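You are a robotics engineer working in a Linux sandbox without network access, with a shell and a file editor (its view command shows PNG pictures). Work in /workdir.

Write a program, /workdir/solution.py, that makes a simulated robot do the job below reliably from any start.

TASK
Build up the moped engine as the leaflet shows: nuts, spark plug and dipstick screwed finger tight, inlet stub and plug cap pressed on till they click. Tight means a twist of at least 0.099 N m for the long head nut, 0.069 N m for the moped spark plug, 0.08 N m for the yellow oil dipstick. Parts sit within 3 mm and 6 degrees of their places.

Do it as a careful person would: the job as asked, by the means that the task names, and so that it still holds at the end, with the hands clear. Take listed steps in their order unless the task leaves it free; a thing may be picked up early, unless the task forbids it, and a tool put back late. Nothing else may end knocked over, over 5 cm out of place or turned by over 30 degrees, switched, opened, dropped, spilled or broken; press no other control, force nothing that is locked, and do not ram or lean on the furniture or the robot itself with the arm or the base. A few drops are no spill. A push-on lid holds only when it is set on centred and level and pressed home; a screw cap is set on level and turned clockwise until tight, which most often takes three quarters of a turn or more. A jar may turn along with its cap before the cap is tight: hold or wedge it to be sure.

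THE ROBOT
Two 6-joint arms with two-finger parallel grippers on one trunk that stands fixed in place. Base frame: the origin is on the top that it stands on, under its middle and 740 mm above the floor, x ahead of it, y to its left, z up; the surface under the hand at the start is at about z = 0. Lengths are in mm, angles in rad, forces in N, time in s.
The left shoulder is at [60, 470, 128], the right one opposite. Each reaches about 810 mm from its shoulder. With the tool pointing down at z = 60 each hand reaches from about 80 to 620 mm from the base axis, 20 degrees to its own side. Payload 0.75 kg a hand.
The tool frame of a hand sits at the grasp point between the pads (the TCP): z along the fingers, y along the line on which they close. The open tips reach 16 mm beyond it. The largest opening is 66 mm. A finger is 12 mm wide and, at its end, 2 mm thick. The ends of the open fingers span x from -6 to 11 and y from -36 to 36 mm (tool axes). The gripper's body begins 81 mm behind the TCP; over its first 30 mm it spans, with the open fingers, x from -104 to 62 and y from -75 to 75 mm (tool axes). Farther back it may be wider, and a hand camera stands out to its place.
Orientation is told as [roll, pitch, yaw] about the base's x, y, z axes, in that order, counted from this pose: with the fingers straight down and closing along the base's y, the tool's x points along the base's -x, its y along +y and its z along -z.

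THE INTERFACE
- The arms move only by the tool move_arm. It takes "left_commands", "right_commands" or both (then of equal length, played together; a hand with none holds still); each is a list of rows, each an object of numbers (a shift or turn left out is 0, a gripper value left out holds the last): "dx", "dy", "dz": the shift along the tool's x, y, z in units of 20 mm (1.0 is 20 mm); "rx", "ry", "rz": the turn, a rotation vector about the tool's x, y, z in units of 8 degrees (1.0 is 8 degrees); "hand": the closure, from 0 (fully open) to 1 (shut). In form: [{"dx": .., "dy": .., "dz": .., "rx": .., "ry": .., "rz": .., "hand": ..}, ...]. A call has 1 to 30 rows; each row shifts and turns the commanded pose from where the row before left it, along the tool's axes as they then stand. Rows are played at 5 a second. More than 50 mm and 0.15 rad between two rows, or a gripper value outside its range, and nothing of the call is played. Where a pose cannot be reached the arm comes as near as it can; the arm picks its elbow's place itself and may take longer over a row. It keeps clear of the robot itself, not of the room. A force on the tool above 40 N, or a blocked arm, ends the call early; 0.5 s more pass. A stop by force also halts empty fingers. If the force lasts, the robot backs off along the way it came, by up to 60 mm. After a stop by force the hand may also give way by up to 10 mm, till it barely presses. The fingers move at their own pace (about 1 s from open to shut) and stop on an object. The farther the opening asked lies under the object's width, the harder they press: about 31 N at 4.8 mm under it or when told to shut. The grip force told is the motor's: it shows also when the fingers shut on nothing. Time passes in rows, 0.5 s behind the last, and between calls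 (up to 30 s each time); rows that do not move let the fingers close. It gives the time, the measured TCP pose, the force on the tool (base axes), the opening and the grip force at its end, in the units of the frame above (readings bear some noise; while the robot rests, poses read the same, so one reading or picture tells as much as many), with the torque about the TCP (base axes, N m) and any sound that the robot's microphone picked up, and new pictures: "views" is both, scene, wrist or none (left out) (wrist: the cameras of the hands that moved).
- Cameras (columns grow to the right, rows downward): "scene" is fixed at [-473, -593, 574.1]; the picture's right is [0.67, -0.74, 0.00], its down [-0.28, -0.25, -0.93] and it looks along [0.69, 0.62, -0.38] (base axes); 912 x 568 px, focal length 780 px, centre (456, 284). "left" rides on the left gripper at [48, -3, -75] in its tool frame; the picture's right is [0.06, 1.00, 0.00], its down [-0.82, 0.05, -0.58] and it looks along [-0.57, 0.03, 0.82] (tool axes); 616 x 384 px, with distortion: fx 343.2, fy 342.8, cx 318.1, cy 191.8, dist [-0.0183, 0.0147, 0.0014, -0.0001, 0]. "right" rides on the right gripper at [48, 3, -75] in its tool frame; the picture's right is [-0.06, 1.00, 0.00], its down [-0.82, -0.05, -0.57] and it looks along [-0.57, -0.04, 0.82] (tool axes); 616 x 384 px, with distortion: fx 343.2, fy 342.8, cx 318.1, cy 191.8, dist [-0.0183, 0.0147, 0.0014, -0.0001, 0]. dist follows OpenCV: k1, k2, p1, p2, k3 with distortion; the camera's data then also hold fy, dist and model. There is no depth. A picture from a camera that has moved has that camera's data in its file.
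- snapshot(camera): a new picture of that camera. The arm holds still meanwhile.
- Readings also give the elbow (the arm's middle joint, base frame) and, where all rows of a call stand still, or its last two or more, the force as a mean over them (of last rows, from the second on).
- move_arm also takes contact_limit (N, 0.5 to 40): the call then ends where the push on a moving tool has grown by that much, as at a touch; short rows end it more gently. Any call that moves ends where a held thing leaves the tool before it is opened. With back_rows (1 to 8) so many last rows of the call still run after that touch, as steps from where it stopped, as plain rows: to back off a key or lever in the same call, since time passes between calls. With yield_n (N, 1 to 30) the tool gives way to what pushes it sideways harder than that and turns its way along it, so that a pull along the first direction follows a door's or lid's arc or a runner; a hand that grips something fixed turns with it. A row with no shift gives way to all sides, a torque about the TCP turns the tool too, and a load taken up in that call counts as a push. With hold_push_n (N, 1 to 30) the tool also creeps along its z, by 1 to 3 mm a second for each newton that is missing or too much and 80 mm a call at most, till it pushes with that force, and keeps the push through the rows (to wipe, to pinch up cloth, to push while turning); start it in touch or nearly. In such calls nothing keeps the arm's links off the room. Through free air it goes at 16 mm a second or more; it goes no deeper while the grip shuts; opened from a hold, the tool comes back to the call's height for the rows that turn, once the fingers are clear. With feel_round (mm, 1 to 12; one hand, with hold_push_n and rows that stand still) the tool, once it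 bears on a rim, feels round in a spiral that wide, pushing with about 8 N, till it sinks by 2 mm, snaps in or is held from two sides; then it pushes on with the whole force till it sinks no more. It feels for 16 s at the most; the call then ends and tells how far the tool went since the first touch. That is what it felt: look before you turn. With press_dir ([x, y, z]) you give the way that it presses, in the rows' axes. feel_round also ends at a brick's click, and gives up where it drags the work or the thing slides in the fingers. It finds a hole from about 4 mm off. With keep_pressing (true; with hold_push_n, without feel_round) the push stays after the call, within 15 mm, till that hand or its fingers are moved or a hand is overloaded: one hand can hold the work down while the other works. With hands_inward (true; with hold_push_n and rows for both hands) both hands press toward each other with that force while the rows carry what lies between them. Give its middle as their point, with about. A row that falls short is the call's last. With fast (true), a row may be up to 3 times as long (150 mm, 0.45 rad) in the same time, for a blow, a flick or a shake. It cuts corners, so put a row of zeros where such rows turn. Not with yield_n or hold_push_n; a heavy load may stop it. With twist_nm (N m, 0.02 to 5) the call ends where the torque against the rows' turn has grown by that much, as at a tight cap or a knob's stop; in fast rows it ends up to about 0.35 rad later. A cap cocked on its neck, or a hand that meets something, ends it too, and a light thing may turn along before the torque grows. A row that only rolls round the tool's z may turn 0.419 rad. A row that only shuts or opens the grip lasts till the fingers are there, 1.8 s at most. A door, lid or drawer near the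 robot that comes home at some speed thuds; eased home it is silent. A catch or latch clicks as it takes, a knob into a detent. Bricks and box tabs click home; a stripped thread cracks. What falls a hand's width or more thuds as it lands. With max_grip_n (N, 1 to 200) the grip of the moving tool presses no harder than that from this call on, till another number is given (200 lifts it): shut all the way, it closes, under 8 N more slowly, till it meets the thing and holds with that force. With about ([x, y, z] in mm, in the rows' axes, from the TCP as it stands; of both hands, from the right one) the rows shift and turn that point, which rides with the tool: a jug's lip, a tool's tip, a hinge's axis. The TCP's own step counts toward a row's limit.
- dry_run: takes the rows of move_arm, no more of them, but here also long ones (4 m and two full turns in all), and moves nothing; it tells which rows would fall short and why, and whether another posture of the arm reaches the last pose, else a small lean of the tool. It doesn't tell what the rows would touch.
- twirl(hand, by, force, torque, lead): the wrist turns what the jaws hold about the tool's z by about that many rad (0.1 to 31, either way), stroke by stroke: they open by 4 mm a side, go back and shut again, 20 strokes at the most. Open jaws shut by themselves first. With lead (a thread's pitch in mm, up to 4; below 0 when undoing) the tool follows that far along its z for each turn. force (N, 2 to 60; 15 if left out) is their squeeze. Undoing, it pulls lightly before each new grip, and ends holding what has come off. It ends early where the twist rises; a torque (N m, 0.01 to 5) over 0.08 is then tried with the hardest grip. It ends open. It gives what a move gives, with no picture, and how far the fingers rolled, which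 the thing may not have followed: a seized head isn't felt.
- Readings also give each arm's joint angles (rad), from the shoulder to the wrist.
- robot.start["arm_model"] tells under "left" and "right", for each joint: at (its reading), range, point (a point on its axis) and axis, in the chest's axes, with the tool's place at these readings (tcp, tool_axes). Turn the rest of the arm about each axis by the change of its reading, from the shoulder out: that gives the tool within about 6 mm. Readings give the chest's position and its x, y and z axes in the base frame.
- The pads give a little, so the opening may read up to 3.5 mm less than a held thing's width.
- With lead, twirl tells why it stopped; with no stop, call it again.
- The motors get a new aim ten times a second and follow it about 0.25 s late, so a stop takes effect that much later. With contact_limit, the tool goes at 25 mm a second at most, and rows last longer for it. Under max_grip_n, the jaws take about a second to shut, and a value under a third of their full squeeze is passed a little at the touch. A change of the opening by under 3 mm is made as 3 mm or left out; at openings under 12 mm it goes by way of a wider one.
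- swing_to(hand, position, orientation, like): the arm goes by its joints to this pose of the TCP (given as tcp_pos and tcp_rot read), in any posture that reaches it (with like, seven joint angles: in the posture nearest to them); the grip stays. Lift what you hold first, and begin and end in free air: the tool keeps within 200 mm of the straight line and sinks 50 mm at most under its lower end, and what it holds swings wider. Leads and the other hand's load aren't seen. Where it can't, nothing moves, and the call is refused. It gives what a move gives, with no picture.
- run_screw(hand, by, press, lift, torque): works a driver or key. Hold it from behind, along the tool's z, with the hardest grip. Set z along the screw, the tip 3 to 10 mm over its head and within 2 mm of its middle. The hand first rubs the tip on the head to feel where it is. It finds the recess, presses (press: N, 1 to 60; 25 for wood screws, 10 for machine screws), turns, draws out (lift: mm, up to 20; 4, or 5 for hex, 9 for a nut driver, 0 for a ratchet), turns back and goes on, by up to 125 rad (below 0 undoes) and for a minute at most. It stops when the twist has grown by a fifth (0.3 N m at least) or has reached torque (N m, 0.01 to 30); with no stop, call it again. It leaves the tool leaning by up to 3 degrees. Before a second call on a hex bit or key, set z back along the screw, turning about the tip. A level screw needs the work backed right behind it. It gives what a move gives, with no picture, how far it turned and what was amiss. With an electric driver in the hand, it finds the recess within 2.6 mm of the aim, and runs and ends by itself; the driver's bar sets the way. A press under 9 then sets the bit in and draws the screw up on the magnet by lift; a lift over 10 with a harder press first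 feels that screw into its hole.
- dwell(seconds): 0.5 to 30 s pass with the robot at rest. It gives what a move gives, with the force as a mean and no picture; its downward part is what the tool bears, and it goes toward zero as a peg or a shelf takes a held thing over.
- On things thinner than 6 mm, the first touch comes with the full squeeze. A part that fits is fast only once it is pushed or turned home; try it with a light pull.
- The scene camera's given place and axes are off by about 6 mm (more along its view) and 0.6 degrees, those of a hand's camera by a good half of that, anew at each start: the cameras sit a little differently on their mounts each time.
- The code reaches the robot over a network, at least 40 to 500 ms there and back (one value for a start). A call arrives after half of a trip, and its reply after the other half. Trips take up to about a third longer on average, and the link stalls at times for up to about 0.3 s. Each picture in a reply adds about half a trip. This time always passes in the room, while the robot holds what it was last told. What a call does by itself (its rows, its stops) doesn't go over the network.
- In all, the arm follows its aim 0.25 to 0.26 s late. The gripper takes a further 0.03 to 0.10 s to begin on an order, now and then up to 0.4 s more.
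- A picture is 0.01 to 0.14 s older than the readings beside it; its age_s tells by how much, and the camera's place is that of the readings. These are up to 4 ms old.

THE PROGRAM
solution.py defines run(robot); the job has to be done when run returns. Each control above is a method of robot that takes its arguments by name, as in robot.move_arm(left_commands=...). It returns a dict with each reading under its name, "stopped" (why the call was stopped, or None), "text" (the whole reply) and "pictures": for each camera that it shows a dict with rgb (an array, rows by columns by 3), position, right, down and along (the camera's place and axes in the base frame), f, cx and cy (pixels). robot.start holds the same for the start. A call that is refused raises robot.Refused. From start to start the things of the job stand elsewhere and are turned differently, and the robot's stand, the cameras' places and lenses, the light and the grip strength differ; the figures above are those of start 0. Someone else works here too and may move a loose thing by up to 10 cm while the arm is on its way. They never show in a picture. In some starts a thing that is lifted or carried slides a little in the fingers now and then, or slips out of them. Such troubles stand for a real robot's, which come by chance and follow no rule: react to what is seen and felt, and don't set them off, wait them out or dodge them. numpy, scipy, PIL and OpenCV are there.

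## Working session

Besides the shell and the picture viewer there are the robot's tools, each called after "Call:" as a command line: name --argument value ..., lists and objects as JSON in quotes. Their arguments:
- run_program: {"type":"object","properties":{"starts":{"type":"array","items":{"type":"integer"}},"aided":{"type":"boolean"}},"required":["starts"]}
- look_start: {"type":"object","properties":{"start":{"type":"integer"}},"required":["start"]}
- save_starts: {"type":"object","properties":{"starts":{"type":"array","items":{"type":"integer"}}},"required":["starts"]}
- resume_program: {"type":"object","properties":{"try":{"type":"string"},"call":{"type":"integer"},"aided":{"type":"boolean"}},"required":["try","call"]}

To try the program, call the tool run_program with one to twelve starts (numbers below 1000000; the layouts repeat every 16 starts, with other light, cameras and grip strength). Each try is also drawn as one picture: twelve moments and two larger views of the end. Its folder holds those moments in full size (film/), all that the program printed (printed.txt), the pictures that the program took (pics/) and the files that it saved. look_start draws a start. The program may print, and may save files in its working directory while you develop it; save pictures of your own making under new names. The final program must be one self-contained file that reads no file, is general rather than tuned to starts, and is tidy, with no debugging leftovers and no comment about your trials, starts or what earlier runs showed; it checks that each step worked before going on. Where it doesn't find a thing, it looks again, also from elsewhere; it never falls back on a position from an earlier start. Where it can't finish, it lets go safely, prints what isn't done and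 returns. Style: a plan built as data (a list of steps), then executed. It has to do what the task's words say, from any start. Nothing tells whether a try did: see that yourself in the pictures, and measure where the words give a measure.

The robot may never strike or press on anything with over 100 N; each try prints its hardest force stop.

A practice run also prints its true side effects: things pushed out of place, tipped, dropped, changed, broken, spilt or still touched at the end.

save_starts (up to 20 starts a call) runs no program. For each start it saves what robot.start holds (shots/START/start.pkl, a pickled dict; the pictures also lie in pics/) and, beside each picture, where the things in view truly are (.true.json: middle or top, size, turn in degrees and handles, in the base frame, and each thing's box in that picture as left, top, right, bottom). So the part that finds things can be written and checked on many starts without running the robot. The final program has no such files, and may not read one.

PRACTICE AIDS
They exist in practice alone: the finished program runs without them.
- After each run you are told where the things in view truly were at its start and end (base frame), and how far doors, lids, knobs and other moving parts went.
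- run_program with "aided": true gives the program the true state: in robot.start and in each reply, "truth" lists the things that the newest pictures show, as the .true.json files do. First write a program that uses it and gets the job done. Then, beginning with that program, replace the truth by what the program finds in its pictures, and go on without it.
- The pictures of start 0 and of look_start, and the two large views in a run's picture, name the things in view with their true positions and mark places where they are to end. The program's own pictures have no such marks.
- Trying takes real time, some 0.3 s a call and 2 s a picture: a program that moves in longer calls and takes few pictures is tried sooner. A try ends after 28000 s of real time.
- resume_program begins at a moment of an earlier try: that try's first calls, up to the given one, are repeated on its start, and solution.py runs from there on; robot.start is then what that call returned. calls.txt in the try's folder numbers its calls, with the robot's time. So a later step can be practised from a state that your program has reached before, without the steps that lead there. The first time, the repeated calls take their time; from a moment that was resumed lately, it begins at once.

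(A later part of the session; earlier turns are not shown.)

```bash
cd /workdir && ls && wc -l src/* && cat src/50_parts.py src/65_grips.py
```

```text
KEEP
RESUME
__pycache__
an1.py
an10.py
an11.py
an12.py
an13.py
an14.py
an15.py
an16.py
an17.py
an18.py
an19.py
an2.py
an20.py
an21.py
an22.py
an23.py
an24.py
an25.py
an26.py
an27.py
an3.py
an30.py
an31.py
an32.py
an33.py
an34.py
an35.py
an36.py
an37.py
an38.py
an39.py
an4.py
an40.py
an41.py
an42.py
an43.py
an44.py
an45.py
an46.py
an47.py
an48.py
an5.py
an50.py
an51.py
an52.py
an53.py
an54.py
an55.py
an6.py
an7.py
an8.py
an9.py
build.py
dbg.py
dev.py
dv.py
ed1.py
ed2.py
ed3.py
exp
lg.py
lib.py
mont.py
off.py
pics
pv.py
rec.py
runs
sfm.py
shots
show.py
solution.py
src
src_bak_ctx10
src_bak_ctx11
src_bak_ctx12
src_bak_ctx8
src_bak_ctx9
st.py
start0
sub.py
   146 src/10_geom.py
   103 src/15_shape.py
   176 src/20_view.py
   293 src/30_arm.py
    86 src/40_calib.py
    87 src/50_parts.py
   242 src/55_find.py
   124 src/60_room.py
   120 src/65_grips.py
    30 src/68_plan.py
   120 src/70_choice.py
   207 src/75_bench.py
   230 src/80_hands.py
   217 src/85_mount.py
    82 src/90_run.py
  2263 total


# -------------------------------------------------- the engine and its parts
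# A part's frame has its origin at the middle of its underside and z up, as the part is mounted.
# The engine's frame lies on the table under the cylinder; its y points away from the gearbox.

STUDS = [(28.0, -28.0), (-28.0, 28.0), (-28.0, -28.0), (28.0, 28.0)]
STUD_TOP, POCKET, FILLER = 210.0, -83.0, -144.0


def sideways(points, axis, at):
    """Points of an upright solid, laid along axis x (0) or y (1) and moved to at."""
    return points[:, [[2, 0, 1], [1, 2, 0]][axis]] + at


def stud_holes(r, z):
    return [circle(r, z, x, y, 16) for x, y in STUDS]


class Kind:
    """A kind of thing.

    turns tells in how many turns about its z it looks the same (0: in any), and nearly in how many it almost
    does. rests are the ways that it may lie, as degrees of tilt and of spin, floors the heights that it may lie
    at, and swing how far it may be turned. patch picks the solids that have its colour.
    """

    def __init__(self, name, colour, shape, turns=1, nearly=1, rests=((0, 0),), floors=(0, 12), swing=180, patch=slice(None)):
        self.name, self.colour, self.shape, self.turns, self.nearly = name, colour, shape, turns, nearly
        self.rests, self.floors, self.swing, self.patches = rests, floors, swing * DEG, shape.solids[patch]
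        self.height = shape.corners[:, 2].max()
        self.small, self.flat = bool(shape.radius < 40), bool(self.height < 4)


def leaflet(x, left, right, depth):
    return np.array([(x + back, y, z) for back, z in ((0, 0), (0, 3), (151, 265), (154, 265), (depth, 0)) for y in (left, right)])


ENGINE = Kind("engine", "red", Shape(
    [block(75, 122.5, 0, 5, y=-51), *(rod(3.2, 100, STUD_TOP, x, y, 16) for x, y in STUDS), rod(23.5, 100, 143.6),
     block(47, 47, 64, 100, corner=12), block(40, 62.3, 62, 90, y=-105.6, corner=12), rod(13.7, 90, 101, y=FILLER)],
    [oblong(15.2, 10.4, 90, y=POCKET), circle(8.5, 101, y=FILLER)],
    [block(44, 108, 5, 62, y=-61), sideways(rod(42, -63, 0), 0, (0, 0, 52)), sideways(rod(29, -53, 0), 0, (0, -112, 42)),
     sideways(rod(7, -69, 0), 0, (0, -112, 42))], spacing=2), floors=(0,), patch=slice(1), swing=20)
BOARD = Kind("parts board", "wood", Shape(
    [block(105, 109.6, 0, 12), block(23.8, 104.8, 12, 42, x=76), block(3.2, 75, 12, 20, x=-80, y=30)],
    [oblong(14.2, 10.3, 42, x=76, y=75), oblong(8.3, 8.3, 42, x=76, y=-70)], spacing=3), floors=(0,), patch=slice(1), swing=20)
LEAFLET = Kind("leaflet", "grey", Shape([leaflet(0, 210.4, -210.4, 3)], bulk=[leaflet(4, 209, -209, 200)], spacing=4))
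NEXT_JOB = Kind("job next door", "grey", Shape([], bulk=[
    leaflet(135, -660, -1100, 200), block(100, 90, 0, 12, 10, -598), block(92, 74, 12, 60, 6, -598),
    block(15, 15, 60, 74, 80, -536), block(80, 120, 0, 150, 10, -848)]))
RACK = Kind("gasket rack", "wood", Shape(
    [block(100, 44.7, 0, 12), block(95, 3.5, 12, 24, y=13), block(95, 3.5, 12, 24, y=-13)], spacing=3), 2, floors=(0,), patch=slice(1))
STAND = Kind("robot's stand", "grey", Shape([], bulk=[
    rod(53, 0, 62), rod(35, 62, 100), np.r_[circle(31, 100, x=-7), circle(31, 550, x=-157)],
    *(rod(r, low, high, *at[:2], n=16) for at in SHOULDER.values() for r, low, high in ((110, 0, 25), (65, 25, 170)))]))
REED = Kind("reed block", "yellow", Shape(
    [np.r_[oblong(13.5, 2, 0), oblong(13.5, 9.5, 16.5), oblong(13.5, 9.5, 28)], block(20.4, 17.5, 28, 30.5), rod(12.9, 30.5, 44.7)],
    [circle(10.3, 44.7)]), 2, 4, rests=[(0, 0), (64, 0), (108, 0), (76, 90), (118, 90), (180, 0)], patch=slice(1, 3))
STUB = Kind("inlet stub", "grey", Shape(
    [rod(17.6, 0, 31.7), rod(18, 3.3, 10), rod(18, 21.7, 28.5)], [circle(13.7, 31.7), circle(13.7, 0)[::-1]]),
    0, rests=[(0, 0), (20, 0), (90, 0)])
DIPSTICK = Kind("dipstick", "yellow", Shape(
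    [rod(2.8, 0.2, 20, n=16), rod(7.1, 20, 28), rod(13.7, 28, 32), block(11.7, 5.7, 32, 47.5, corner=2.5)]),
    2, rests=[(97, 90), (117, 0), (69, 0), (69, 90), (180, 0)])
GASKET = Shape([rod(30.5, 0.3, 2, n=48), *(rod(8.6, 0.3, 2, x, y, 20) for x, y in STUDS)],
               [circle(24, 2, n=48), *stud_holes(4.1, 2)])
BASE_GASKET = Kind("green base gasket", "green", GASKET, 4, floors=(0, 24))
HEAD_GASKET = Kind("copper head gasket", "copper", GASKET, 4, floors=(0, 24))
FINS, PORT = block(46, 46, 0, 70, corner=12), sideways(circle(11, 66), 1, (0, 0, 28))
PIPE = [sideways(piece, 1, (0, 0, 28)) for piece in (rod(13, 46, 60), rod(16, 60, 66))]
EXHAUST = Shape(PIPE, [PORT], [FINS])
BARREL = Kind("barrel", "grey", Shape(
    [FINS, *PIPE], [circle(33.2, 70), circle(23.6, 70), *stud_holes(4.1, 70), PORT], spacing=1.5), 1, 4, floors=(0,))
HEAD = Kind("cylinder head", "grey", Shape(
    [block(46, 46, 0, 11.6, corner=12), *(rod(8.7, 11.6, 22, x, y, 20) for x, y in STUDS), rod(12.4, 11.6, 15),
     *(fin for s in (1, -1) for fin in (block(37.5, 1.1, 11.6, 33, y=44 * s), block(44.5, 1.1, 11.6, 35.5, y=14.3 * s),
                                        block(13.6, 1.1, 11.6, 35.5, x=30.9 * s)))],
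    [circle(7.4, 15), *stud_holes(4.2, 22)], spacing=1.5), 2, 4, floors=(0,))
WASHER = Kind("washer", "yellow", Shape([rod(8.4, 0, 3)], [circle(3.85, 3, n=16)], spacing=0.7), 0, floors=(0, 12, 20))
NUT = Kind("head nut", "grey", Shape(
    [rod(7.5, 0.2, 26.8, n=6)], [circle(3.5, 26.8, n=16), circle(3.5, 0.2, n=16)[::-1]], spacing=0.7),
    6, rests=[(90, 0), (65, 0), (0, 0)])
PLUG = Kind("spark plug", "grey", Shape(
    [rod(7, 0, 10.5), rod(9.5, 10.5, 19), rod(11.9, 19, 26.5, n=6), np.r_[rod(5.75, 26.5, 56.6, n=20), circle(4.6, 57.8, n=20)],
     np.r_[rod(2.9, 57.8, 64.9, n=16), circle(2, 65.8, n=16)]]), 6, rests=[(0, 0), (100, 0)], floors=(0, 12, 31.5))
CAP = Kind("plug cap", "red", Shape([np.r_[rod(9.5, 0, 39), circle(8, 41)], rod(5.8, 41, 51.7)]), 0, rests=[(90, 0), (0, 0)], patch=slice(1))


# ------------------------------------------------------------------- grips

class Waist:
    """A level z of a part at which the fingers can close on a certain width.

    headings are those, in degrees, along which they can close (None: any), or with lengthwise they close along
    the part's axis. out is how far the place lies off that axis, and off where it is to lie along the tool's x.
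    """

    def __init__(self, z, width, headings=None, out=0.0, off=PAD, lengthwise=False):
        self.z, self.width, self.out, self.off = z, width, out, off
        self.round, self.lengthwise = headings is None, lengthwise
        self.angles = np.radians(range(0, 180, 15) if self.round else headings)


class Holds:
    """How a kind of part is held: with the fingertips down to the waist top to mount it, at a low waist to
    hand it over, and at a spare one to get it out of a corner.

    stands tells that it can be left upright on the table, and leans by how many degrees the hand may lean at
    the top. squeeze and weight are in N.
    """

    def __init__(self, top, low=(), spare=(), stands=True, leans=(0,), squeeze=200, weight=0.0):
        self.top, self.low, self.waists = top, low, [*low, *spare]
        self.stands, self.leans, self.squeeze, self.weight = stands, np.radians(leans), squeeze, weight


LEANS = (0, 20, -20, 32, -32, 44, -44)
HOLDS = {
    REED: Holds(Waist(33, 25.8), [Waist(18, 27, [0]), Waist(22, 19, [90])], [Waist(39, 25.8)], stands=False, leans=LEANS),
    STUB: Holds(Waist(17, 36), [Waist(6, 36)], [Waist(25, 36), Waist(16, 31.7, lengthwise=True)], squeeze=8),
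    DIPSTICK: Holds(Waist(34, 11.4, [90], off=0), [Waist(16.3, 14.2)],
                    [Waist(30, 27.4), Waist(41, 11.4, [90]), Waist(41, 23.4, [0]), Waist(12, 5.6)], stands=False),
    BASE_GASKET: Holds(Waist(-3, 61, [0, 90]), leans=LEANS),
    HEAD_GASKET: Holds(Waist(-3, 61, [0, 90]), leans=LEANS),
    BARREL: Holds(Waist(52, 22.4, [0, 90, 180, 270], out=34.8), weight=2.0),
    HEAD: Holds(Waist(18, 30.8, [90]), weight=1.0),
    WASHER: Holds(Waist(-3, 16.8), leans=LEANS),
    NUT: Holds(Waist(15, 14, [30, 90, 150], off=0), [Waist(4, 14.5)], [Waist(13.5, 14.5), Waist(13.5, 26.6, lengthwise=True)]),
    PLUG: Holds(Waist(40, 11.6, off=0), [Waist(22, 22)], [Waist(42, 11.6)]),
    CAP: Holds(Waist(24, 19), [Waist(9, 19)],
               [Waist(22, 19), Waist(33, 19), Waist(46, 11.6), Waist(25.8, 51.7, lengthwise=True)]),
}


class Grip:
    """A hold at a waist of a part, with the fingertips depth beyond the point at; T is the tool in the part's frame."""

    def __init__(self, waist, at, approach, closing, depth):
        self.waist, self.width, self.at, self.depth = waist, waist.width, at, depth
        across = np.cross(closing, approach)
        self.T = pose(at - waist.off * across - (TIP - depth) * approach, np.c_[across, closing, approach])
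        self.upright = approach[2] < -0.99

    def shallower(self):
        """This grip, and the same with the fingertips ever less deep."""
        yield self
        for depth in (7, 5.5, 4, 3):
            if depth < self.depth and self.depth > 4:
                yield Grip(self.waist, self.at, self.T[:3, 2], self.T[:3, 1], depth)


@lru_cache(maxsize=None)
def top_grips(kind):
    """The grips at the top waist. A leaning hand takes a flat part with the lower corners of its fingertips."""
    waist, grips = HOLDS[kind].top, []
    for lean, angle in product(HOLDS[kind].leans, waist.angles):
        approach = exp(heading(angle) * lean) @ -Z
        at = Z * (waist.z + 4 + 3 * abs(lean)) + waist.out * heading(angle) + 1.5 * kind.flat * unit(approach * (1, 1, 0))
        grips += [Grip(waist, at, approach, side * heading(angle), 4) for side in (1, -1)]
    return grips


def other_grips(kind, T):
    """The grips at other waists that come down on a part at pose T."""
    up = T[2, :3]
    for waist in HOLDS[kind].waists:
        for closing in [Z] if waist.lengthwise else map(heading, waist.angles + np.arctan2(-up[0], up[1]) * waist.round):
            if abs(up @ closing) < 0.52:
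                down = -unit(up - (up @ closing) * closing)
                for lean in np.radians(range(-48, 49, 12)):
                    approach = exp(closing * lean) @ down
                    yield from (Grip(waist, Z * waist.z, approach, side * closing, 9) for side in (1, -1))


def ends_of(kind, T):
    """The pose of a part, and for one whose ends are alike also that with its ends changed over."""
    return [T, T @ shift(z=27) @ turn(X, np.pi)] if kind is NUT else [T]


def spun_like(kind, T, like):
    """T turned about its own z to lie as like does, where that makes next to no difference to the part."""
    return frame(T[:3, 3], T[:3, 2], like[:3, 0]) if kind.turns in (0, 6) else T


def at_rest(kind, T):
    """T set level, and down on what it lies on, where it is off by no more than an error of measurement."""
    if angle_between(T[:3, 2], Z) < (12 if kind is WASHER else 5) * DEG:
        T = frame(apply(T, kind.shape.middle), Z, T[:3, 0]) @ pose(-kind.shape.middle)
    lowest = apply(T, kind.shape.corners)[:, 2].min()
    floor = min(kind.floors, key=lambda z: abs(z - lowest))
    return shift(z=floor - lowest if abs(floor - lowest) < 2 or lowest < 0 else 0) @ T


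def comfort(arm, T):
    """How well the arm reaches T: at most 0, and minus infinity if it does not."""
    q = arm.joints(T)
    if q is None:
        return -np.inf
    cramped = np.maximum(0.45 - np.minimum(q - JOINT_LOW, JOINT_HIGH - q), 0)
    return -8 * (cramped ** 2).sum() - 0.05 * q[5] ** 2 - 0.3 * q[3] ** 2


def widest_room(space, T, width):
    """The room that fingers about to close on this width have on both their sides, and the opening for it."""
    return max((min(margin, space.clearance(T, hand_clouds(opening))), opening)
               for margin in (6, 4, 2.5) for opening in [min(round(width + 2 * margin), round(WIDEST))])
```

```bash
cd /workdir && cat src/70_choice.py src/68_plan.py
```

```text
# ------------------------------------------------------ choosing how to move

HOVER = 8.0
STANDOFF = 32.0


def best_seat(arm, step, engine, held, opening, space, needed=0.0):
    """The turn of the step's seat at which this hold suits the arm best, with a score, or None."""
    options = []
    for k in range(step.turns):
        seat = engine.T @ step.seat @ turn(Z, 2 * np.pi * k / step.turns)
        low, high = (seat @ shift(z=height) @ inv(held) for height in (step.drop, step.entry + HOVER + 4))
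        score = comfort(arm, low) + comfort(arm, high)
        if score > -np.inf:
            room = space.clearance(shift(z=2) @ low, hand_clouds(round(opening)))
            if room > needed:
                options.append((score + min(room, 8) / 3, seat))
    return max(options, key=lambda option: option[0], default=None)


def mounting_grips(arm, step, engine, space):
    """The grips with which the arm can mount the step's part."""
    def fits(grip):
        return best_seat(arm, step, engine, inv(grip.T), min(grip.width + 8, WIDEST), space, 1) is not None

    grips = [grip for grip in top_grips(step.kind) if grip.upright or not step.kind.flat]
    return grips * fits(grips[0]) if step.turns > 4 else list(filter(fits, grips))


def meeting(giver, taker, kind, held, width, grips, space, tries=400):
    """Where in the air the taker can take over the part: its pose, the end taken and one of the grips; or None."""
    giving = inv(held)
    hand = Space([(hand_shape(round(width)), giving), (hand_shape(round(width + 10)), giving @ shift(z=-10))], table=False)
    grips = [(min(hand.clearance(end @ grip.T @ shift(z=-back), hand_clouds(round(grip.width + 12))) for back in (0, 25)), end, grip)
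             for end in ends_of(kind, np.eye(4)) for grip in grips
             if grip.upright and grip.T[:3, 2] @ end[:3, :3].T @ giving[:3, 2] < 0.5]
    grips = sorted((option for option in grips if option[0] > 1), key=lambda option: -option[0])[:8]
    random, options = np.random.default_rng(0), []
    for k in range(tries * bool(grips)):
        room, end, grip = grips[k % len(grips)]
        taking = end @ grip.T
        between = frame(taking[:3, 3], giving[:3, 2] - taking[:3, 2], giving[:3, 2] + taking[:3, 2] + giving[:3, 0] / 50)
        place = frame(random.uniform((150, -120, 170), (300, 120, 360)), Y * SIDE[taker.hand], -Z)
        T = nudge(place, random.normal(0, (0, 0, 0, 0.3, 0.45, 0.5))) @ inv(between)
        score = comfort(giver, T @ giving) + comfort(taker, T @ taking)
        if score > -np.inf:
            options.append((score + comfort(taker, T @ taking @ shift(z=-45)) + min(room, 4) / 4 - T[2, 3] / 500, T, end, grip))
    for score, T, end, grip in sorted(options, key=lambda option: -option[0])[:20]:
        tools = (T @ giving, T @ giving @ shift(z=-50), T @ end @ grip.T, T @ end @ grip.T @ shift(z=-45))
        if score > -5 and all(space.clearance(tool, hand_clouds(30)) > 20 for tool in tools):
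            return T, end, grip
    return None


def parking(arm, picked, space):
    """A pose on the table, in reach of both arms, at which the arm can leave its load much as it was picked."""
    shape, axis = arm.load.kind.shape, picked[:3, 2]
    tilt = angle_between(axis, Z)
    squared = turn(np.cross(Z, axis), np.round(tilt / (np.pi / 2)) * np.pi / 2 - tilt) if abs(axis[2]) < 0.9999 else np.eye(4)
    spots = [(min(space.free_round(x, y), 70) / 12 + sum(comfort(a, tool_at((x, y, 40))) for a in arm.team.values())
              - norm((x - 160, y + 30 * SIDE[arm.hand])) / 100, x, y) for x in range(80, 330, 12) for y in range(-120, 121, 12)]
    for lying, (_, x, y) in product((squared @ picked, picked), sorted(spots, reverse=True)[:30]):
        lowest = min(apply(lying, shape.corners)[:, 2].min(), apply(lying @ inv(arm.held), Z * (TIP + 1.5))[2])
        lying, options = pose(-apply(lying, shape.middle) * (1, 1, 0) - Z * lowest) @ lying, []
        for yaw in np.radians(range(0, 360, 30)):
            T = shift(x, y) @ turn(Z, yaw) @ lying
            tool = T @ inv(arm.held)
            score = comfort(arm, tool) + comfort(arm, shift(z=STANDOFF) @ tool)
            if score > -np.inf and space.leeway(arm, shift(z=8) @ tool, hand_clouds(round(arm.width + 12))) > 4:
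                options.append((score, T))
        if options:
            return max(options, key=lambda option: option[0])[1]
    raise Trouble("there is no room to put a part down")


def best_pick(part, final, space, bare):
    """The score, arm, grip, opening and pose of the part with which it gets to its seat most surely.

    final gives each arm's mounting grips; space holds all but the part, and bare only what is mounted.
    Best is a grip that can mount the part; next come a part that is left upright or handed over to be taken
    again, and last one that is laid aside as it is.
    """
    kind, holds, options, best = part.kind, HOLDS[part.kind], [], (-np.inf,)
    own = Space([(kind.shape, np.eye(4))], table=False)
    for T in ends_of(kind, part.T):
        for grip in [*top_grips(kind), *other_grips(kind, T)]:
            tool = T @ grip.T
            for arm in final if tool[2, 2] < -0.6 else ():
                ease = comfort(arm, tool) - 4 * (1 + tool[2, 2]) - 6 * tool[2, 1] ** 2
                ease -= sum(1 + 2 * (norm(gap(tool, missed)[3:]) < 10 * DEG) for who, missed in part.misses if who is arm)
                if grip.waist is holds.top:
                    ease -= (not grip.upright) * (1 + 2 * kind.flat) + (0 if grip in final[arm] else 3 if holds.stands else 20)
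                else:
                    ease -= 4 if final[arm.other] and grip.waist in holds.low else 10
                if ease > -np.inf:
                    options.append((ease, arm, T, grip))
    for ease, arm, T, deepest in sorted(options, key=lambda option: -option[0]):
        if ease < best[0]:
            break
        top = deepest.waist is holds.top
        grip = next((grip for grip in deepest.shallower()
                     if space.clearance(T @ shift(z=4.5 * top) @ grip.T, hand_clouds(round(grip.width + 4))) > 0.3
                     and (top or own.clearance(grip.T, hand_clouds(round(grip.width + 2))) > -0.3)), None)
        if grip:
            room, opening = widest_room(space, T @ grip.T @ shift(z=-4 - 4 * top), grip.width)
            before = T @ grip.T @ shift(z=-STANDOFF)
            score = ease + comfort(arm, before) - max(4 - room, 0) ** 2 / 3 - max(5.5 - grip.depth, 0) / 2 * (not top)
            if kind.flat and space.clearance(T @ grip.T, hand_clouds(round(grip.width))) < 2:
                score -= 2
            if not top and min(own.clearance(grip.T @ shift(x), hand_clouds(round(grip.width + 2))) for x in (-2, 2)) < -0.3:
                score -= 1.5
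            if score > best[0] and space.clearance(before, hand_clouds(opening)) > 1 and space.leeway(arm, T @ grip.T, []) > 2:
                if final[arm.other] and grip.waist in holds.low and \
                        not meeting(arm, arm.other, kind, inv(grip.T), grip.width, final[arm.other], bare, 100):
                    score -= 6
                if score > best[0]:
                    best = score, arm, grip, opening, T
    return best if len(best) > 1 else None


# ---------------------------------------------------------------- the plan

class Step:
    """One part to be mounted, with its underside at this place of the engine's frame.

    It meets its guide, the thing that it is lined up with, at the height entry above that place, and is lowered
    to the height drop. There it is let go, pressed home, or screwed down to a twist on a thread of this pitch.
    """

    def __init__(self, kind, place, entry, drop=0.0, guide=ENGINE, fixing="lay", pitch=0.0, twist=0.0):
        self.kind, self.seat, self.entry, self.drop, self.guide = kind, pose(place), entry, drop, guide
        self.fixing, self.pitch, self.twist = fixing, pitch, twist
        self.turns = kind.turns if fixing == "lay" and kind.turns else 24


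PLAN = [
    Step(REED, (0, POCKET, 66), entry=24),
    Step(STUB, (0, POCKET, 96), entry=15, guide=REED, fixing="press"),
    Step(DIPSTICK, (0, FILLER, 75), entry=26, drop=5, fixing="screw", pitch=1.5, twist=0.08),
    Step(BASE_GASKET, (0, 0, 100), entry=110, drop=28),
    Step(BARREL, (0, 0, 102), entry=108),
    Step(HEAD_GASKET, (0, 0, 172), entry=38, drop=4),
    Step(HEAD, (0, 0, 174), entry=36),
    *(Step(WASHER, (x, y, 195), entry=15, drop=3) for x, y in STUDS),
    *(Step(NUT, (x, y, 198), entry=12, drop=6, fixing="screw", pitch=1.0, twist=0.099) for x, y in STUDS),
    Step(PLUG, (0, 0, 178), entry=11, drop=5, guide=HEAD, fixing="screw", pitch=1.25, twist=0.069),
    Step(CAP, (0, 0, 220), entry=16, guide=PLUG, fixing="press"),
]
```

```bash
cd /workdir && cat src/75_bench.py src/80_hands.py
```

```text
# --------------------------------------------------------------- the bench

# Where each hand looks from at first: x, y, z, and yaw and pitch in degrees.
SURVEY = {
    "left": [(250, 480, 260, 0, 20), (330, 350, 280, -40, -15), (380, 300, 270, -70, 15), (250, 300, 270, 0, 20),
             (140, 320, 250, -50, 15), (130, 200, 260, 0, 25), (140, 130, 250, -65, 20), (250, 130, 280, 0, 20),
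             (350, 150, 275, -35, 8), (250, 100, 290, 20, -20), (300, 200, 280, 50, -5), (350, 250, 275, -80, 0)],
    "right": [(250, -330, 250, 0, 20), (420, -300, 230, 0, 20), (330, -250, 260, 50, -15), (380, -180, 255, 60, 10),
              (350, -140, 260, 25, 10), (250, -120, 270, 0, 20), (140, -130, 250, 65, 20), (130, -170, 260, 0, 25),
              (140, -320, 250, 50, 15), (250, -100, 290, 10, -20), (300, -200, 260, 90, 0), (330, -200, 260, -50, -5)]}
LOOSE = [BARREL, HEAD, BASE_GASKET, HEAD_GASKET, CAP, DIPSTICK, REED, STUB, PLUG, WASHER, NUT]
LEDGES = (5, 22, 42, 70, 92, 102, 144, 172, 186, 210)


def outlook(arm, point, yaw, pitch, distance, sight=(-0.3, 0, 1)):
    """The pose of the tool from which its camera has the point at that distance along the line of sight."""
    return tool_at(point, yaw, pitch) @ pose(-arm.mount[:3, 3] - unit(sight) * distance)


def outlooks(arm, thing, pitches=(-15, 10)):
    """Poses of the tool from which its camera looks at a thing from near by."""
    return [outlook(arm, thing.middle, yaw * DEG, pitch * DEG, distance + 0.8 * thing.kind.shape.radius)
            for yaw, pitch, distance in product(range(0, 360, 30), pitches, (140, 200, 280))]


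def area_round(point, radius):
    """The spans of x and y that lie within that radius of a point, and in or near the work area."""
    return np.array([np.clip(np.clip(at, low, high) + np.array([-radius, radius]), low - 70, high + 70)
                     for at, (low, high) in zip(point, WORK_AREA)])


class Bench:
    """The two arms, and what is known of the things before them."""

    def __init__(self, robot):
        self.arms = {}
        for hand in SIDE:
            self.arms[hand] = Arm(robot, hand, self.arms)
        self.things, self.engine, self.random = [], None, np.random.default_rng(0)

    def add(self, kind, T):
        self.things.append(Thing(kind, T))
        return self.things[-1]

    def others(self, *without):
        return [thing for thing in self.things if thing not in without and not thing.lost]

    def screens(self, arm, *without):
        """What can hide a thing from the arm's camera."""
        return screens_of(self.others(*without)) + arm_shapes(arm.other)

    def space(self, arm, *without):
        """What the arm has to keep clear of."""
        return Space(self.screens(arm, arm.load, *without))

    def travel(self, arm, goal, look=False):
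        arm.go(*route(arm, goal, self.space(arm), carried(arm)), look=look)

    def retire(self, arm):
        if norm(gap(arm.tool, arm.home)[:3]) > 30:
            self.travel(arm, arm.home)

    def survey(self, rise=0.0):
        """Looks over the whole bench, calibrates the arms by that, and finds the things."""
        views, self.things = [], [Thing(STAND, np.eye(4))]
        for arm in self.arms.values():
            arm.anchor(arm.home)
        for hand, arm in self.arms.items():
            for x, y, z, yaw, pitch in SURVEY[hand]:
                arm.go(tool_at((x, y, z + rise), yaw * DEG, pitch * DEG), look=True)
                views.append(arm.view)
            arm.go(arm.home)
        calibrate(self.arms, views)
        for arm in self.arms.values():
            balance_colours(arm, views)
        engines = [sighting.T for sighting in find(ENGINE, views, self.things) if sighting.merit > 0.6 * CREDIBLE]
        if not engines:
            raise Trouble("the engine is not to be found")
        self.engine = self.add(ENGINE, engines[0])
        self.engine.mounted = True
        self.add(NEXT_JOB, self.engine.T)
        self.add(LEAFLET, find_leaflet(self.engine, views))
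        for kind in [BOARD, RACK] + LOOSE:
            count = max(1, sum(step.kind is kind for step in PLAN))
            found = [s.T for s in find(kind, views, self.others(), places=2 * count + 3) if s.merit > 0.8 * CREDIBLE]
            for k in range(count):
                self.add(kind, found[k] if k < len(found) else self.engine.T).lost = k >= len(found)
        level = levelling([thing for thing in self.others() if thing.kind in (ENGINE, BOARD, RACK, BARREL, HEAD)])
        for arm in self.arms.values():
            arm.base = level @ arm.base
        for thing in self.things[1:]:
            thing.T = level @ thing.T

    def look_from(self, arm, poses, shape, T, without, count=2, probes=None):
        """Takes pictures of a shape at T from those of the tool's poses that show it best and from different sides."""
        probes = apply(T, shape.points[::len(shape.points) // 40 + 1] if probes is None else probes)
        target, screens, space = probes.mean(0), self.screens(arm, arm.load, without), self.space(arm)
        options, views = [], []
        for tool in poses:
            ease = comfort(arm, tool)
            if ease > -2:
                view = arm.preview(tool)
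                shown = view.shows(probes, screens).mean()
                if shown > 0.15 and space.leeway(arm, tool, carried(arm)) > 8:
                    options.append((np.log(shown ** 1.5 / norm(view.eye - target)) + ease / 4, view.eye - target, tool))
        while options and len(views) < count:
            def worth(option):
                apart = min([angle_between(option[1], view.eye - target) for view in views] + [0.6])
                return option[0] + np.log(apart + 0.05) - arm.length(arm.tool, option[2]) / 2500

            tool = options.pop(np.argmax([worth(option) for option in options]))[2]
            try:
                stops = route(arm, tool, space, carried(arm))
            except Trouble:
                continue
            arm.go(*stops, look=True)
            views.append(arm.view)
        return views

    def inspect(self, arm, thing, count=2):
        """Pictures of a thing from near by; the other hand takes them where this one cannot."""
        for arm in (arm, arm.other):
            self.retire(arm.other)
            views = self.look_from(arm, outlooks(arm, thing), thing.kind.shape, thing.T, thing, count)
            if views:
                return views
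        return []

    def orient(self, arm, barrel):
        """Looks round the barrel until it is plain on which side its exhaust is."""
        sides, views = [barrel.T @ turn(Z, quarters * np.pi / 2) for quarters in (0, 1, -1, 2)], []
        for side in sides:
            barrel.T = side
            views += self.look_from(arm, outlooks(arm, barrel, (-35, -20)), EXHAUST, side, None, 1)
            fits = [fit(EXHAUST, T, views, (1, 1, 1, 0.01, 0.01, 0.02), 3.0, self.screens(arm, barrel))[1:] for T in sides]
            (quality, pixels), barrel.T = max(zip(fits, sides), key=lambda option: (option[0][0] - 0.3) * option[0][1])
            if quality > 0.4 and pixels > 150:
                return

    def sightings(self, part, views, radius, ledges=()):
        """Poses at which the views show a loose part lying within that radius of where it was, the likeliest first."""
        if not views:
            return []
        kind, others = part.kind, self.others(part)
        screens = screens_of(others)
        found = find(kind, views, others, area_round(part.middle, radius), 3 if radius < 100 else 7, ledges)
        found.append(weightiest(kind, [slide(kind.shape, part.T, views, 4, screens)[1]], views, screens))
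        found = [s for s in found if s.credible and Space(screens).clearance(s.T, [(kind.shape.cloud, 0)]) < 7]
        poses = [at_rest(kind, s.T) for s in sorted(found, key=lambda s: -s.weight)]
        return [T @ turn(Z, np.pi / 2 * round(yaw_of(inv(T) @ part.T) * 2 / np.pi) * (kind is BARREL)) for T in poses]

    def confirm(self, arm, part):
        """Looks from near by whether a loose part lies about where it is thought to, and notes where."""
        ledges = [apply(part.T, part.kind.shape.corners)[:, 2].min()] * part.lost
        poses = self.sightings(part, self.inspect(arm, part, 2 + part.lost), part.kind.shape.radius + 25, ledges)
        part.T, part.lost = (poses[0], False) if poses else (part.T, True)
        return not part.lost

    def nearest_arm(self, point):
        return min(self.arms.values(), key=lambda arm: norm(point - SHOULDER[arm.hand]))

    def comb(self, part, radius, views, count=4):
        """Further pictures of those places within that radius of a lost part that the views show least."""
        screens, chosen = screens_of(self.others(part)), []
        space, spots = Space(screens), self.random.uniform(*area_round(part.middle, 0.8 * radius).T, (400, 2))
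        places = np.array([(x, y, z + 4) for (x, y), z in product(spots, (0, 12, 42, 100, 210))
                           if 0 < space.clearance(shift(x, y, z + 4), [(np.zeros((1, 3)), 0)]) < 15 - 9 * (z == 12)])

        def shown(view):
            return view.shows(places, screens) * np.minimum(330 / norm(places - view.eye, axis=1), 1) ** 2

        options, seen = [], sum(map(shown, views), np.zeros(len(places)))
        for arm, place in product(self.arms.values(), places[:350]):
            yaw, pitch, distance = self.random.uniform((-np.pi, -0.5, 220), (np.pi, 0.35, 400))
            tool = outlook(arm, place, yaw, pitch, distance)
            over_bench = tool[2, 3] > 110 and all(low < at < high for at, (low, high) in zip(tool[:2, 3], WORK_AREA))
            if over_bench and comfort(arm, tool) > -2 and space.leeway(arm, tool, carried(arm)) > 20:
                options.append((arm, tool, shown(arm.preview(tool))))
        for _ in range(min(count, len(options))):
            arm, tool, showing = options.pop(np.argmax([showing @ 0.35 ** seen for _, _, showing in options]))
            chosen.append((arm, tool))
            seen += showing
        for arm, tool in sorted(chosen, key=lambda choice: choice[0].hand):
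            self.retire(arm.other)
            try:
                self.travel(arm, tool, look=True)
            except Trouble:
                continue
            yield arm.view

    def locate(self, arm, part):
        """Makes sure of where a loose part lies; if it is gone, looks ever farther round."""
        if not part.lost and self.confirm(arm, part):
            return
        last, views, mistaken = part.T, [], []
        for radius in (130, 200, 300, 450, 700, 1200):
            views += list(self.comb(part, radius, views))
            for T in self.sightings(part, views, radius, LEDGES)[:4]:
                part.T = T
                if all(norm(part.middle - place) > 12 for place in mistaken):
                    mistaken.append(part.middle)
                    if self.confirm(self.nearest_arm(part.middle), part):
                        return
            part.T = last
        raise Trouble(f"the {part.kind.name} is not to be found")


# --------------------------------------------------- taking and passing parts

def spins(kind):
    """Turns about its axis by which a part may have rolled in the fingers."""
    return [turn(Z, spin * DEG) for spin in ((0, 20, -20) if kind.small and kind.turns else (0,))]


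def hold_axes(arm):
    """In the tool's frame: the way across the load, the way that the fingers close, and the load's axis."""
    return frame(Z, Y, arm.grasped[:3, 2])[:3, [1, 2, 0]]


def differs(arm, held, distance, angle):
    """Tells whether the load sits off that pose in the fingers by more than this distance or tilt."""
    return norm(apply(arm.held, arm.grip.at) - apply(held, arm.grip.at)) > distance or \
        angle_between(arm.held[:3, 2], held[:3, 2]) > angle


def refit_held(arm, slide=0.4):
    """Finds from the arm's last picture how its load sits in the fingers, and tells how well that fits."""
    kind, views, pivot = arm.load.kind, [arm.view.in_hand()], pose(arm.grip.at)

    def refit(starts, *spread):
        spread += (0.2 if kind.small and kind.turns else 0.03,)
        return max((fit(kind.shape, T, views, spread, 5.0, axes=hold_axes(arm), pivot=arm.grip.at)[:2] for T in starts),
                   key=lambda result: result[1])

    T, quality = refit((arm.grasped @ spin for spin in spins(kind)), 1.5, 0.8, slide, 0.008, 0.012)
    if quality < max(0.85 * arm.match, 0.5):
        if kind.small:
            slid, better = refit((shift(x) @ T for x in (0, -2.5, 2.5)), 1.5, 0.8, 1.2, 0.008, 0.03)
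        else:
            turns = product(np.radians(range(-12, 13, 6)), np.radians(range(-8, 9, 4)))
            slid, better = refit((nudge(T @ pivot, np.r_[0, 0, 0, 0, angles]) @ inv(pivot) for angles in turns), 2, 0.8, 2, 0.02, 0.06)
        if better > quality + 0.08:
            arm.grasped, T, quality = slid, slid, better
    if kind.turns == 6:
        T = T @ turn(Z, -round(yaw_of(inv(arm.grasped) @ T) * 3 / np.pi) * np.pi / 3)
    arm.held, arm.load.T, arm.match = T, arm.tool @ T, quality
    return quality


def witness(bench, arm):
    """Has the other hand look at the load from the side, which shows if it has slid or tilted in the fingers."""
    part, helper, pivot, grasped = arm.load, arm.other, pose(arm.grip.at), arm.grasped
    poses, holder = [], Space(arm_shapes(arm), table=False)
    for yaw, pitch, distance in product(np.radians(range(0, 360, 20)), np.radians((-35, -20, 0)), (170, 220, 280, 350)):
        post = outlook(helper, part.middle, yaw, pitch, distance, (-0.8, 0, 1))
        side = unit(apply(post, helper.mount[:3, 3]) - part.middle)
        if abs(side @ arm.tool[:3, 1]) > 0.45 and side @ unit(SHOULDER[helper.hand] - part.middle) > 0.15 \
                and holder.leeway(helper, post, carried(helper)) > 18:
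            poses.append(post)
    views = bench.look_from(helper, poses, part.kind.shape, part.T, part)
    tool, spread = arm.tool, (2, 1.2, 2, 0.02, 0.1, 0.2 if part.kind.small and part.kind.turns else 0.02)
    screens = bench.screens(helper, part) + [(finger_shape(round(arm.width)), tool, 1.2)]

    def refit(x=0.0, z=0.0, tilt=0.0):
        start = tool @ nudge(arm.held @ pivot, np.array([x, 0, z, 0, tilt, 0])) @ inv(pivot)
        return fit(part.kind.shape, start, views, spread, 4.0, screens, tool[:3, :3] @ hold_axes(arm), arm.grip.at)

    if views:
        stayed = best_fit(part.kind, [refit()], views, screens)
        starts = product((-4, 0, 4), (-4, 0, 4), (-0.5, -0.25, 0, 0.25, 0.5))
        slid = best_fit(part.kind, [refit(*start) for start in starts], views, screens)
        T, merit = slid if slid[1] > stayed[1] + 0.05 else stayed
        if merit > 0.8 * CREDIBLE and differs(arm, inv(tool) @ T, 3.2, 3.5 * DEG):
            before, arm.grasped = arm.match, inv(tool) @ T
            if refit_held(arm, slide=1.2) > before - 0.04:
                arm.grasped = arm.held
            else:
                arm.grasped = grasped
                refit_held(arm)
    bench.retire(helper)


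def check_hold(bench, arm, closely=False):
    """Finds how the load sits in the fingers; the other hand helps where the arm's own picture leaves doubt."""
    before, grasped = arm.match, arm.grasped
    if refit_held(arm) < max(0.8 * before, 0.4) or closely or arm.load.kind.small and arm.grasped is not grasped:
        witness(bench, arm)


def askew(arm, distance, angle):
    return differs(arm, inv(arm.grip.T), distance, angle)


def close_on(arm, part, T, grip):
    """Goes in to a part at pose T, shuts the fingers on it, and gives its pose in the hand."""
    goal = T @ grip.T
    arm.go(goal @ shift(z=-grip.depth - 10))
    arm.settle(goal @ shift(z=-grip.depth - 10), 1.2)
    arm.go(goal, free=False)
    opening, on_table = arm.opening, apply(goal, Z * TIP)[2] < -1
    if apply(inv(goal), arm.tool[:3, 3])[2] > -4 - 3 * part.kind.flat:
        arm.set_fingers(0, HOLDS[part.kind].squeeze)
        if grip.width - 7 < arm.width < grip.width + 2.5:
            pivot, planned = pose(grip.at), inv(grip.T)
            off = gap(planned @ pivot, inv(arm.tool) @ T @ pivot) * (1, 0, 1, 0, 1, 0)
            if on_table and part.kind.flat:
                off[2] = -grip.waist.z
            return nudge(planned @ pivot, off) @ inv(pivot)
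        arm.set_fingers(opening)
    arm.go(goal @ shift(z=-STANDOFF), free=False)
    raise Trouble(f"the fingers missed the {part.kind.name}")


def let_go(arm, back=STANDOFF, margin=5):
    """Opens the fingers a little and draws them off the load."""
    tool = arm.tool
    arm.release()
    arm.set_fingers(max(arm.width, arm.grip.width) + 2 * margin)
    arm.go(tool @ shift(z=-back), free=False)


def last_look(bench, arm, part, T, grip, spread):
    """Goes to where the hand sets in for a grip on a part at T, and gives the part's pose as seen from there."""
    bench.travel(arm, T @ grip.T @ shift(z=-STANDOFF), look=True)
    screens, held = bench.screens(arm, part), arm.other.load is part
    seen, quality, _ = max((fit(part.kind.shape, T @ spin, [arm.view], spread, 5.0, screens, T[:3, :3] if held else np.eye(3))
                            for spin in spins(part.kind)[:3 if held else 1]), key=lambda result: result[1])
    if quality < CREDIBLE:
        raise Trouble(f"the {part.kind.name} is not where it was")
    return spun_like(part.kind, seen, T)


def take(bench, arm, part, grip, opening):
    """Picks up a loose part."""
    bench.retire(arm.other)
    arm.set_fingers(opening)
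    part.misses.append((arm, part.T @ grip.T))
    part.T = at_rest(part.kind, last_look(bench, arm, part, part.T, grip, (1.5, 1.5, 0.5, 0.02, 0.02, 0.04)))
    on_engine = part.middle[2] > 90
    if part.kind.small or part.picked is None:
        part.picked = part.T
    arm.hold(part, grip, close_on(arm, part, part.T, grip))
    part.misses = []
    arm.go(shift(z=STANDOFF) @ arm.tool if on_engine else arm.tool @ shift(z=-STANDOFF), look=True, free=False)
    refit_held(arm)


def hand_over(bench, giver, T, end, grip):
    """Passes the giver's load, held up at pose T, to the other hand."""
    taker, part = giver.other, giver.load
    bench.travel(giver, T @ inv(giver.held), look=True)
    check_hold(bench, giver, closely=True)
    taker.set_fingers(grip.width + 12)
    seen = last_look(bench, taker, part, part.T @ end, grip, (1, 1, 1, 0.03, 0.03, 0.2))
    held = close_on(taker, part, seen, grip)
    let_go(giver, back=50)
    taker.hold(part, grip, held)
    bench.retire(giver)
    taker.look()
    refit_held(taker)


def come_down(bench, arm, goal):
    """Takes the load to a pose close over something, from above, and has a picture taken there."""
    above = [T for T in (shift(z=z) @ goal for z in (16, 8)) if comfort(arm, T) > -2][:1]
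    arm.go(*route(arm, (above or [goal])[0], bench.space(arm), carried(arm)), *[goal] * len(above), look=True)


def park(bench, arm):
    """Leaves a small load on the table where both arms can get at it, and a large one where it was first taken."""
    part, space = arm.load, bench.space(arm)
    if part.kind.small:
        upright = arm.grip.waist is HOLDS[part.kind].top and HOLDS[part.kind].stands
        spot = parking(arm, np.eye(4) if upright else part.picked, space)
    else:
        def suits(spot):
            tool = spot @ inv(arm.held)
            return comfort(arm, tool) + min(space.clearance(tool, hand_clouds(round(arm.width))), 4)

        spot = max((part.picked @ turn(Z, 2 * np.pi * k / part.kind.turns) for k in range(part.kind.turns)), key=suits)
    come_down(bench, arm, shift(z=12) @ spot @ inv(arm.held))
    check_hold(bench, arm)
    arm.go(shift(z=-0.5) @ spot @ inv(arm.held), pace=0.6, free=False)
    let_go(arm)
    part.T = at_rest(part.kind, part.T)


def bare_space(bench):
    return Space(screens_of(thing for thing in bench.things if thing.mounted or thing.kind in (LEAFLET, STAND)))


def final_grips(bench, step):
    return {arm: mounting_grips(arm, step, bench.engine, bare_space(bench)) for arm in bench.arms.values()}


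def pick_for(bench, part, final, shapes=()):
    """The best pick for a part among the other things and these further shapes, or None."""
    return None if part.lost else best_pick(part, final, Space([*screens_of(bench.others(part)), *shapes]), bare_space(bench))


def choose_part(bench, step):
    """The loose part of the step's kind that is best to get at."""
    parts, final = [thing for thing in bench.things if thing.kind is step.kind and not thing.mounted], final_grips(bench, step)
    return parts[0] if len(parts) == 1 else max(parts, key=lambda part: (pick_for(bench, part, final) or [-np.inf])[0])


def fetch(bench, part, final):
    """Finds a loose part and picks it up; gives the arm that has it."""
    pick = pick_for(bench, part, final)
    arm = pick[1] if pick else bench.nearest_arm(part.middle)
    bench.locate(arm, part)
    if part.kind is BARREL:
        bench.orient(arm, part)
    pick = pick_for(bench, part, final)
    if pick is None:
        raise Trouble(f"no hand can get at the {part.kind.name}")
    _, arm, grip, opening, part.T = pick
    take(bench, arm, part, grip, opening)
    return arm


def bring(bench, step, part):
    """Gets the part into a hand that can mount it, and gives that arm."""
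    final = final_grips(bench, step)
    for _ in range(5):
        arm = next((arm for arm in bench.arms.values() if arm.load), None) or fetch(bench, part, final)
        if arm.load is part and arm.grip in final[arm]:
            return arm
        place = arm.load is part and arm.grip.waist in HOLDS[step.kind].low and \
            meeting(arm, arm.other, step.kind, arm.held, arm.grip.width, final[arm.other], Space(screens_of(bench.others(part))))
        if place:
            hand_over(bench, arm, *place)
        else:
            park(bench, arm)
    raise Trouble(f"the {step.kind.name} does not get into the right hand")
```

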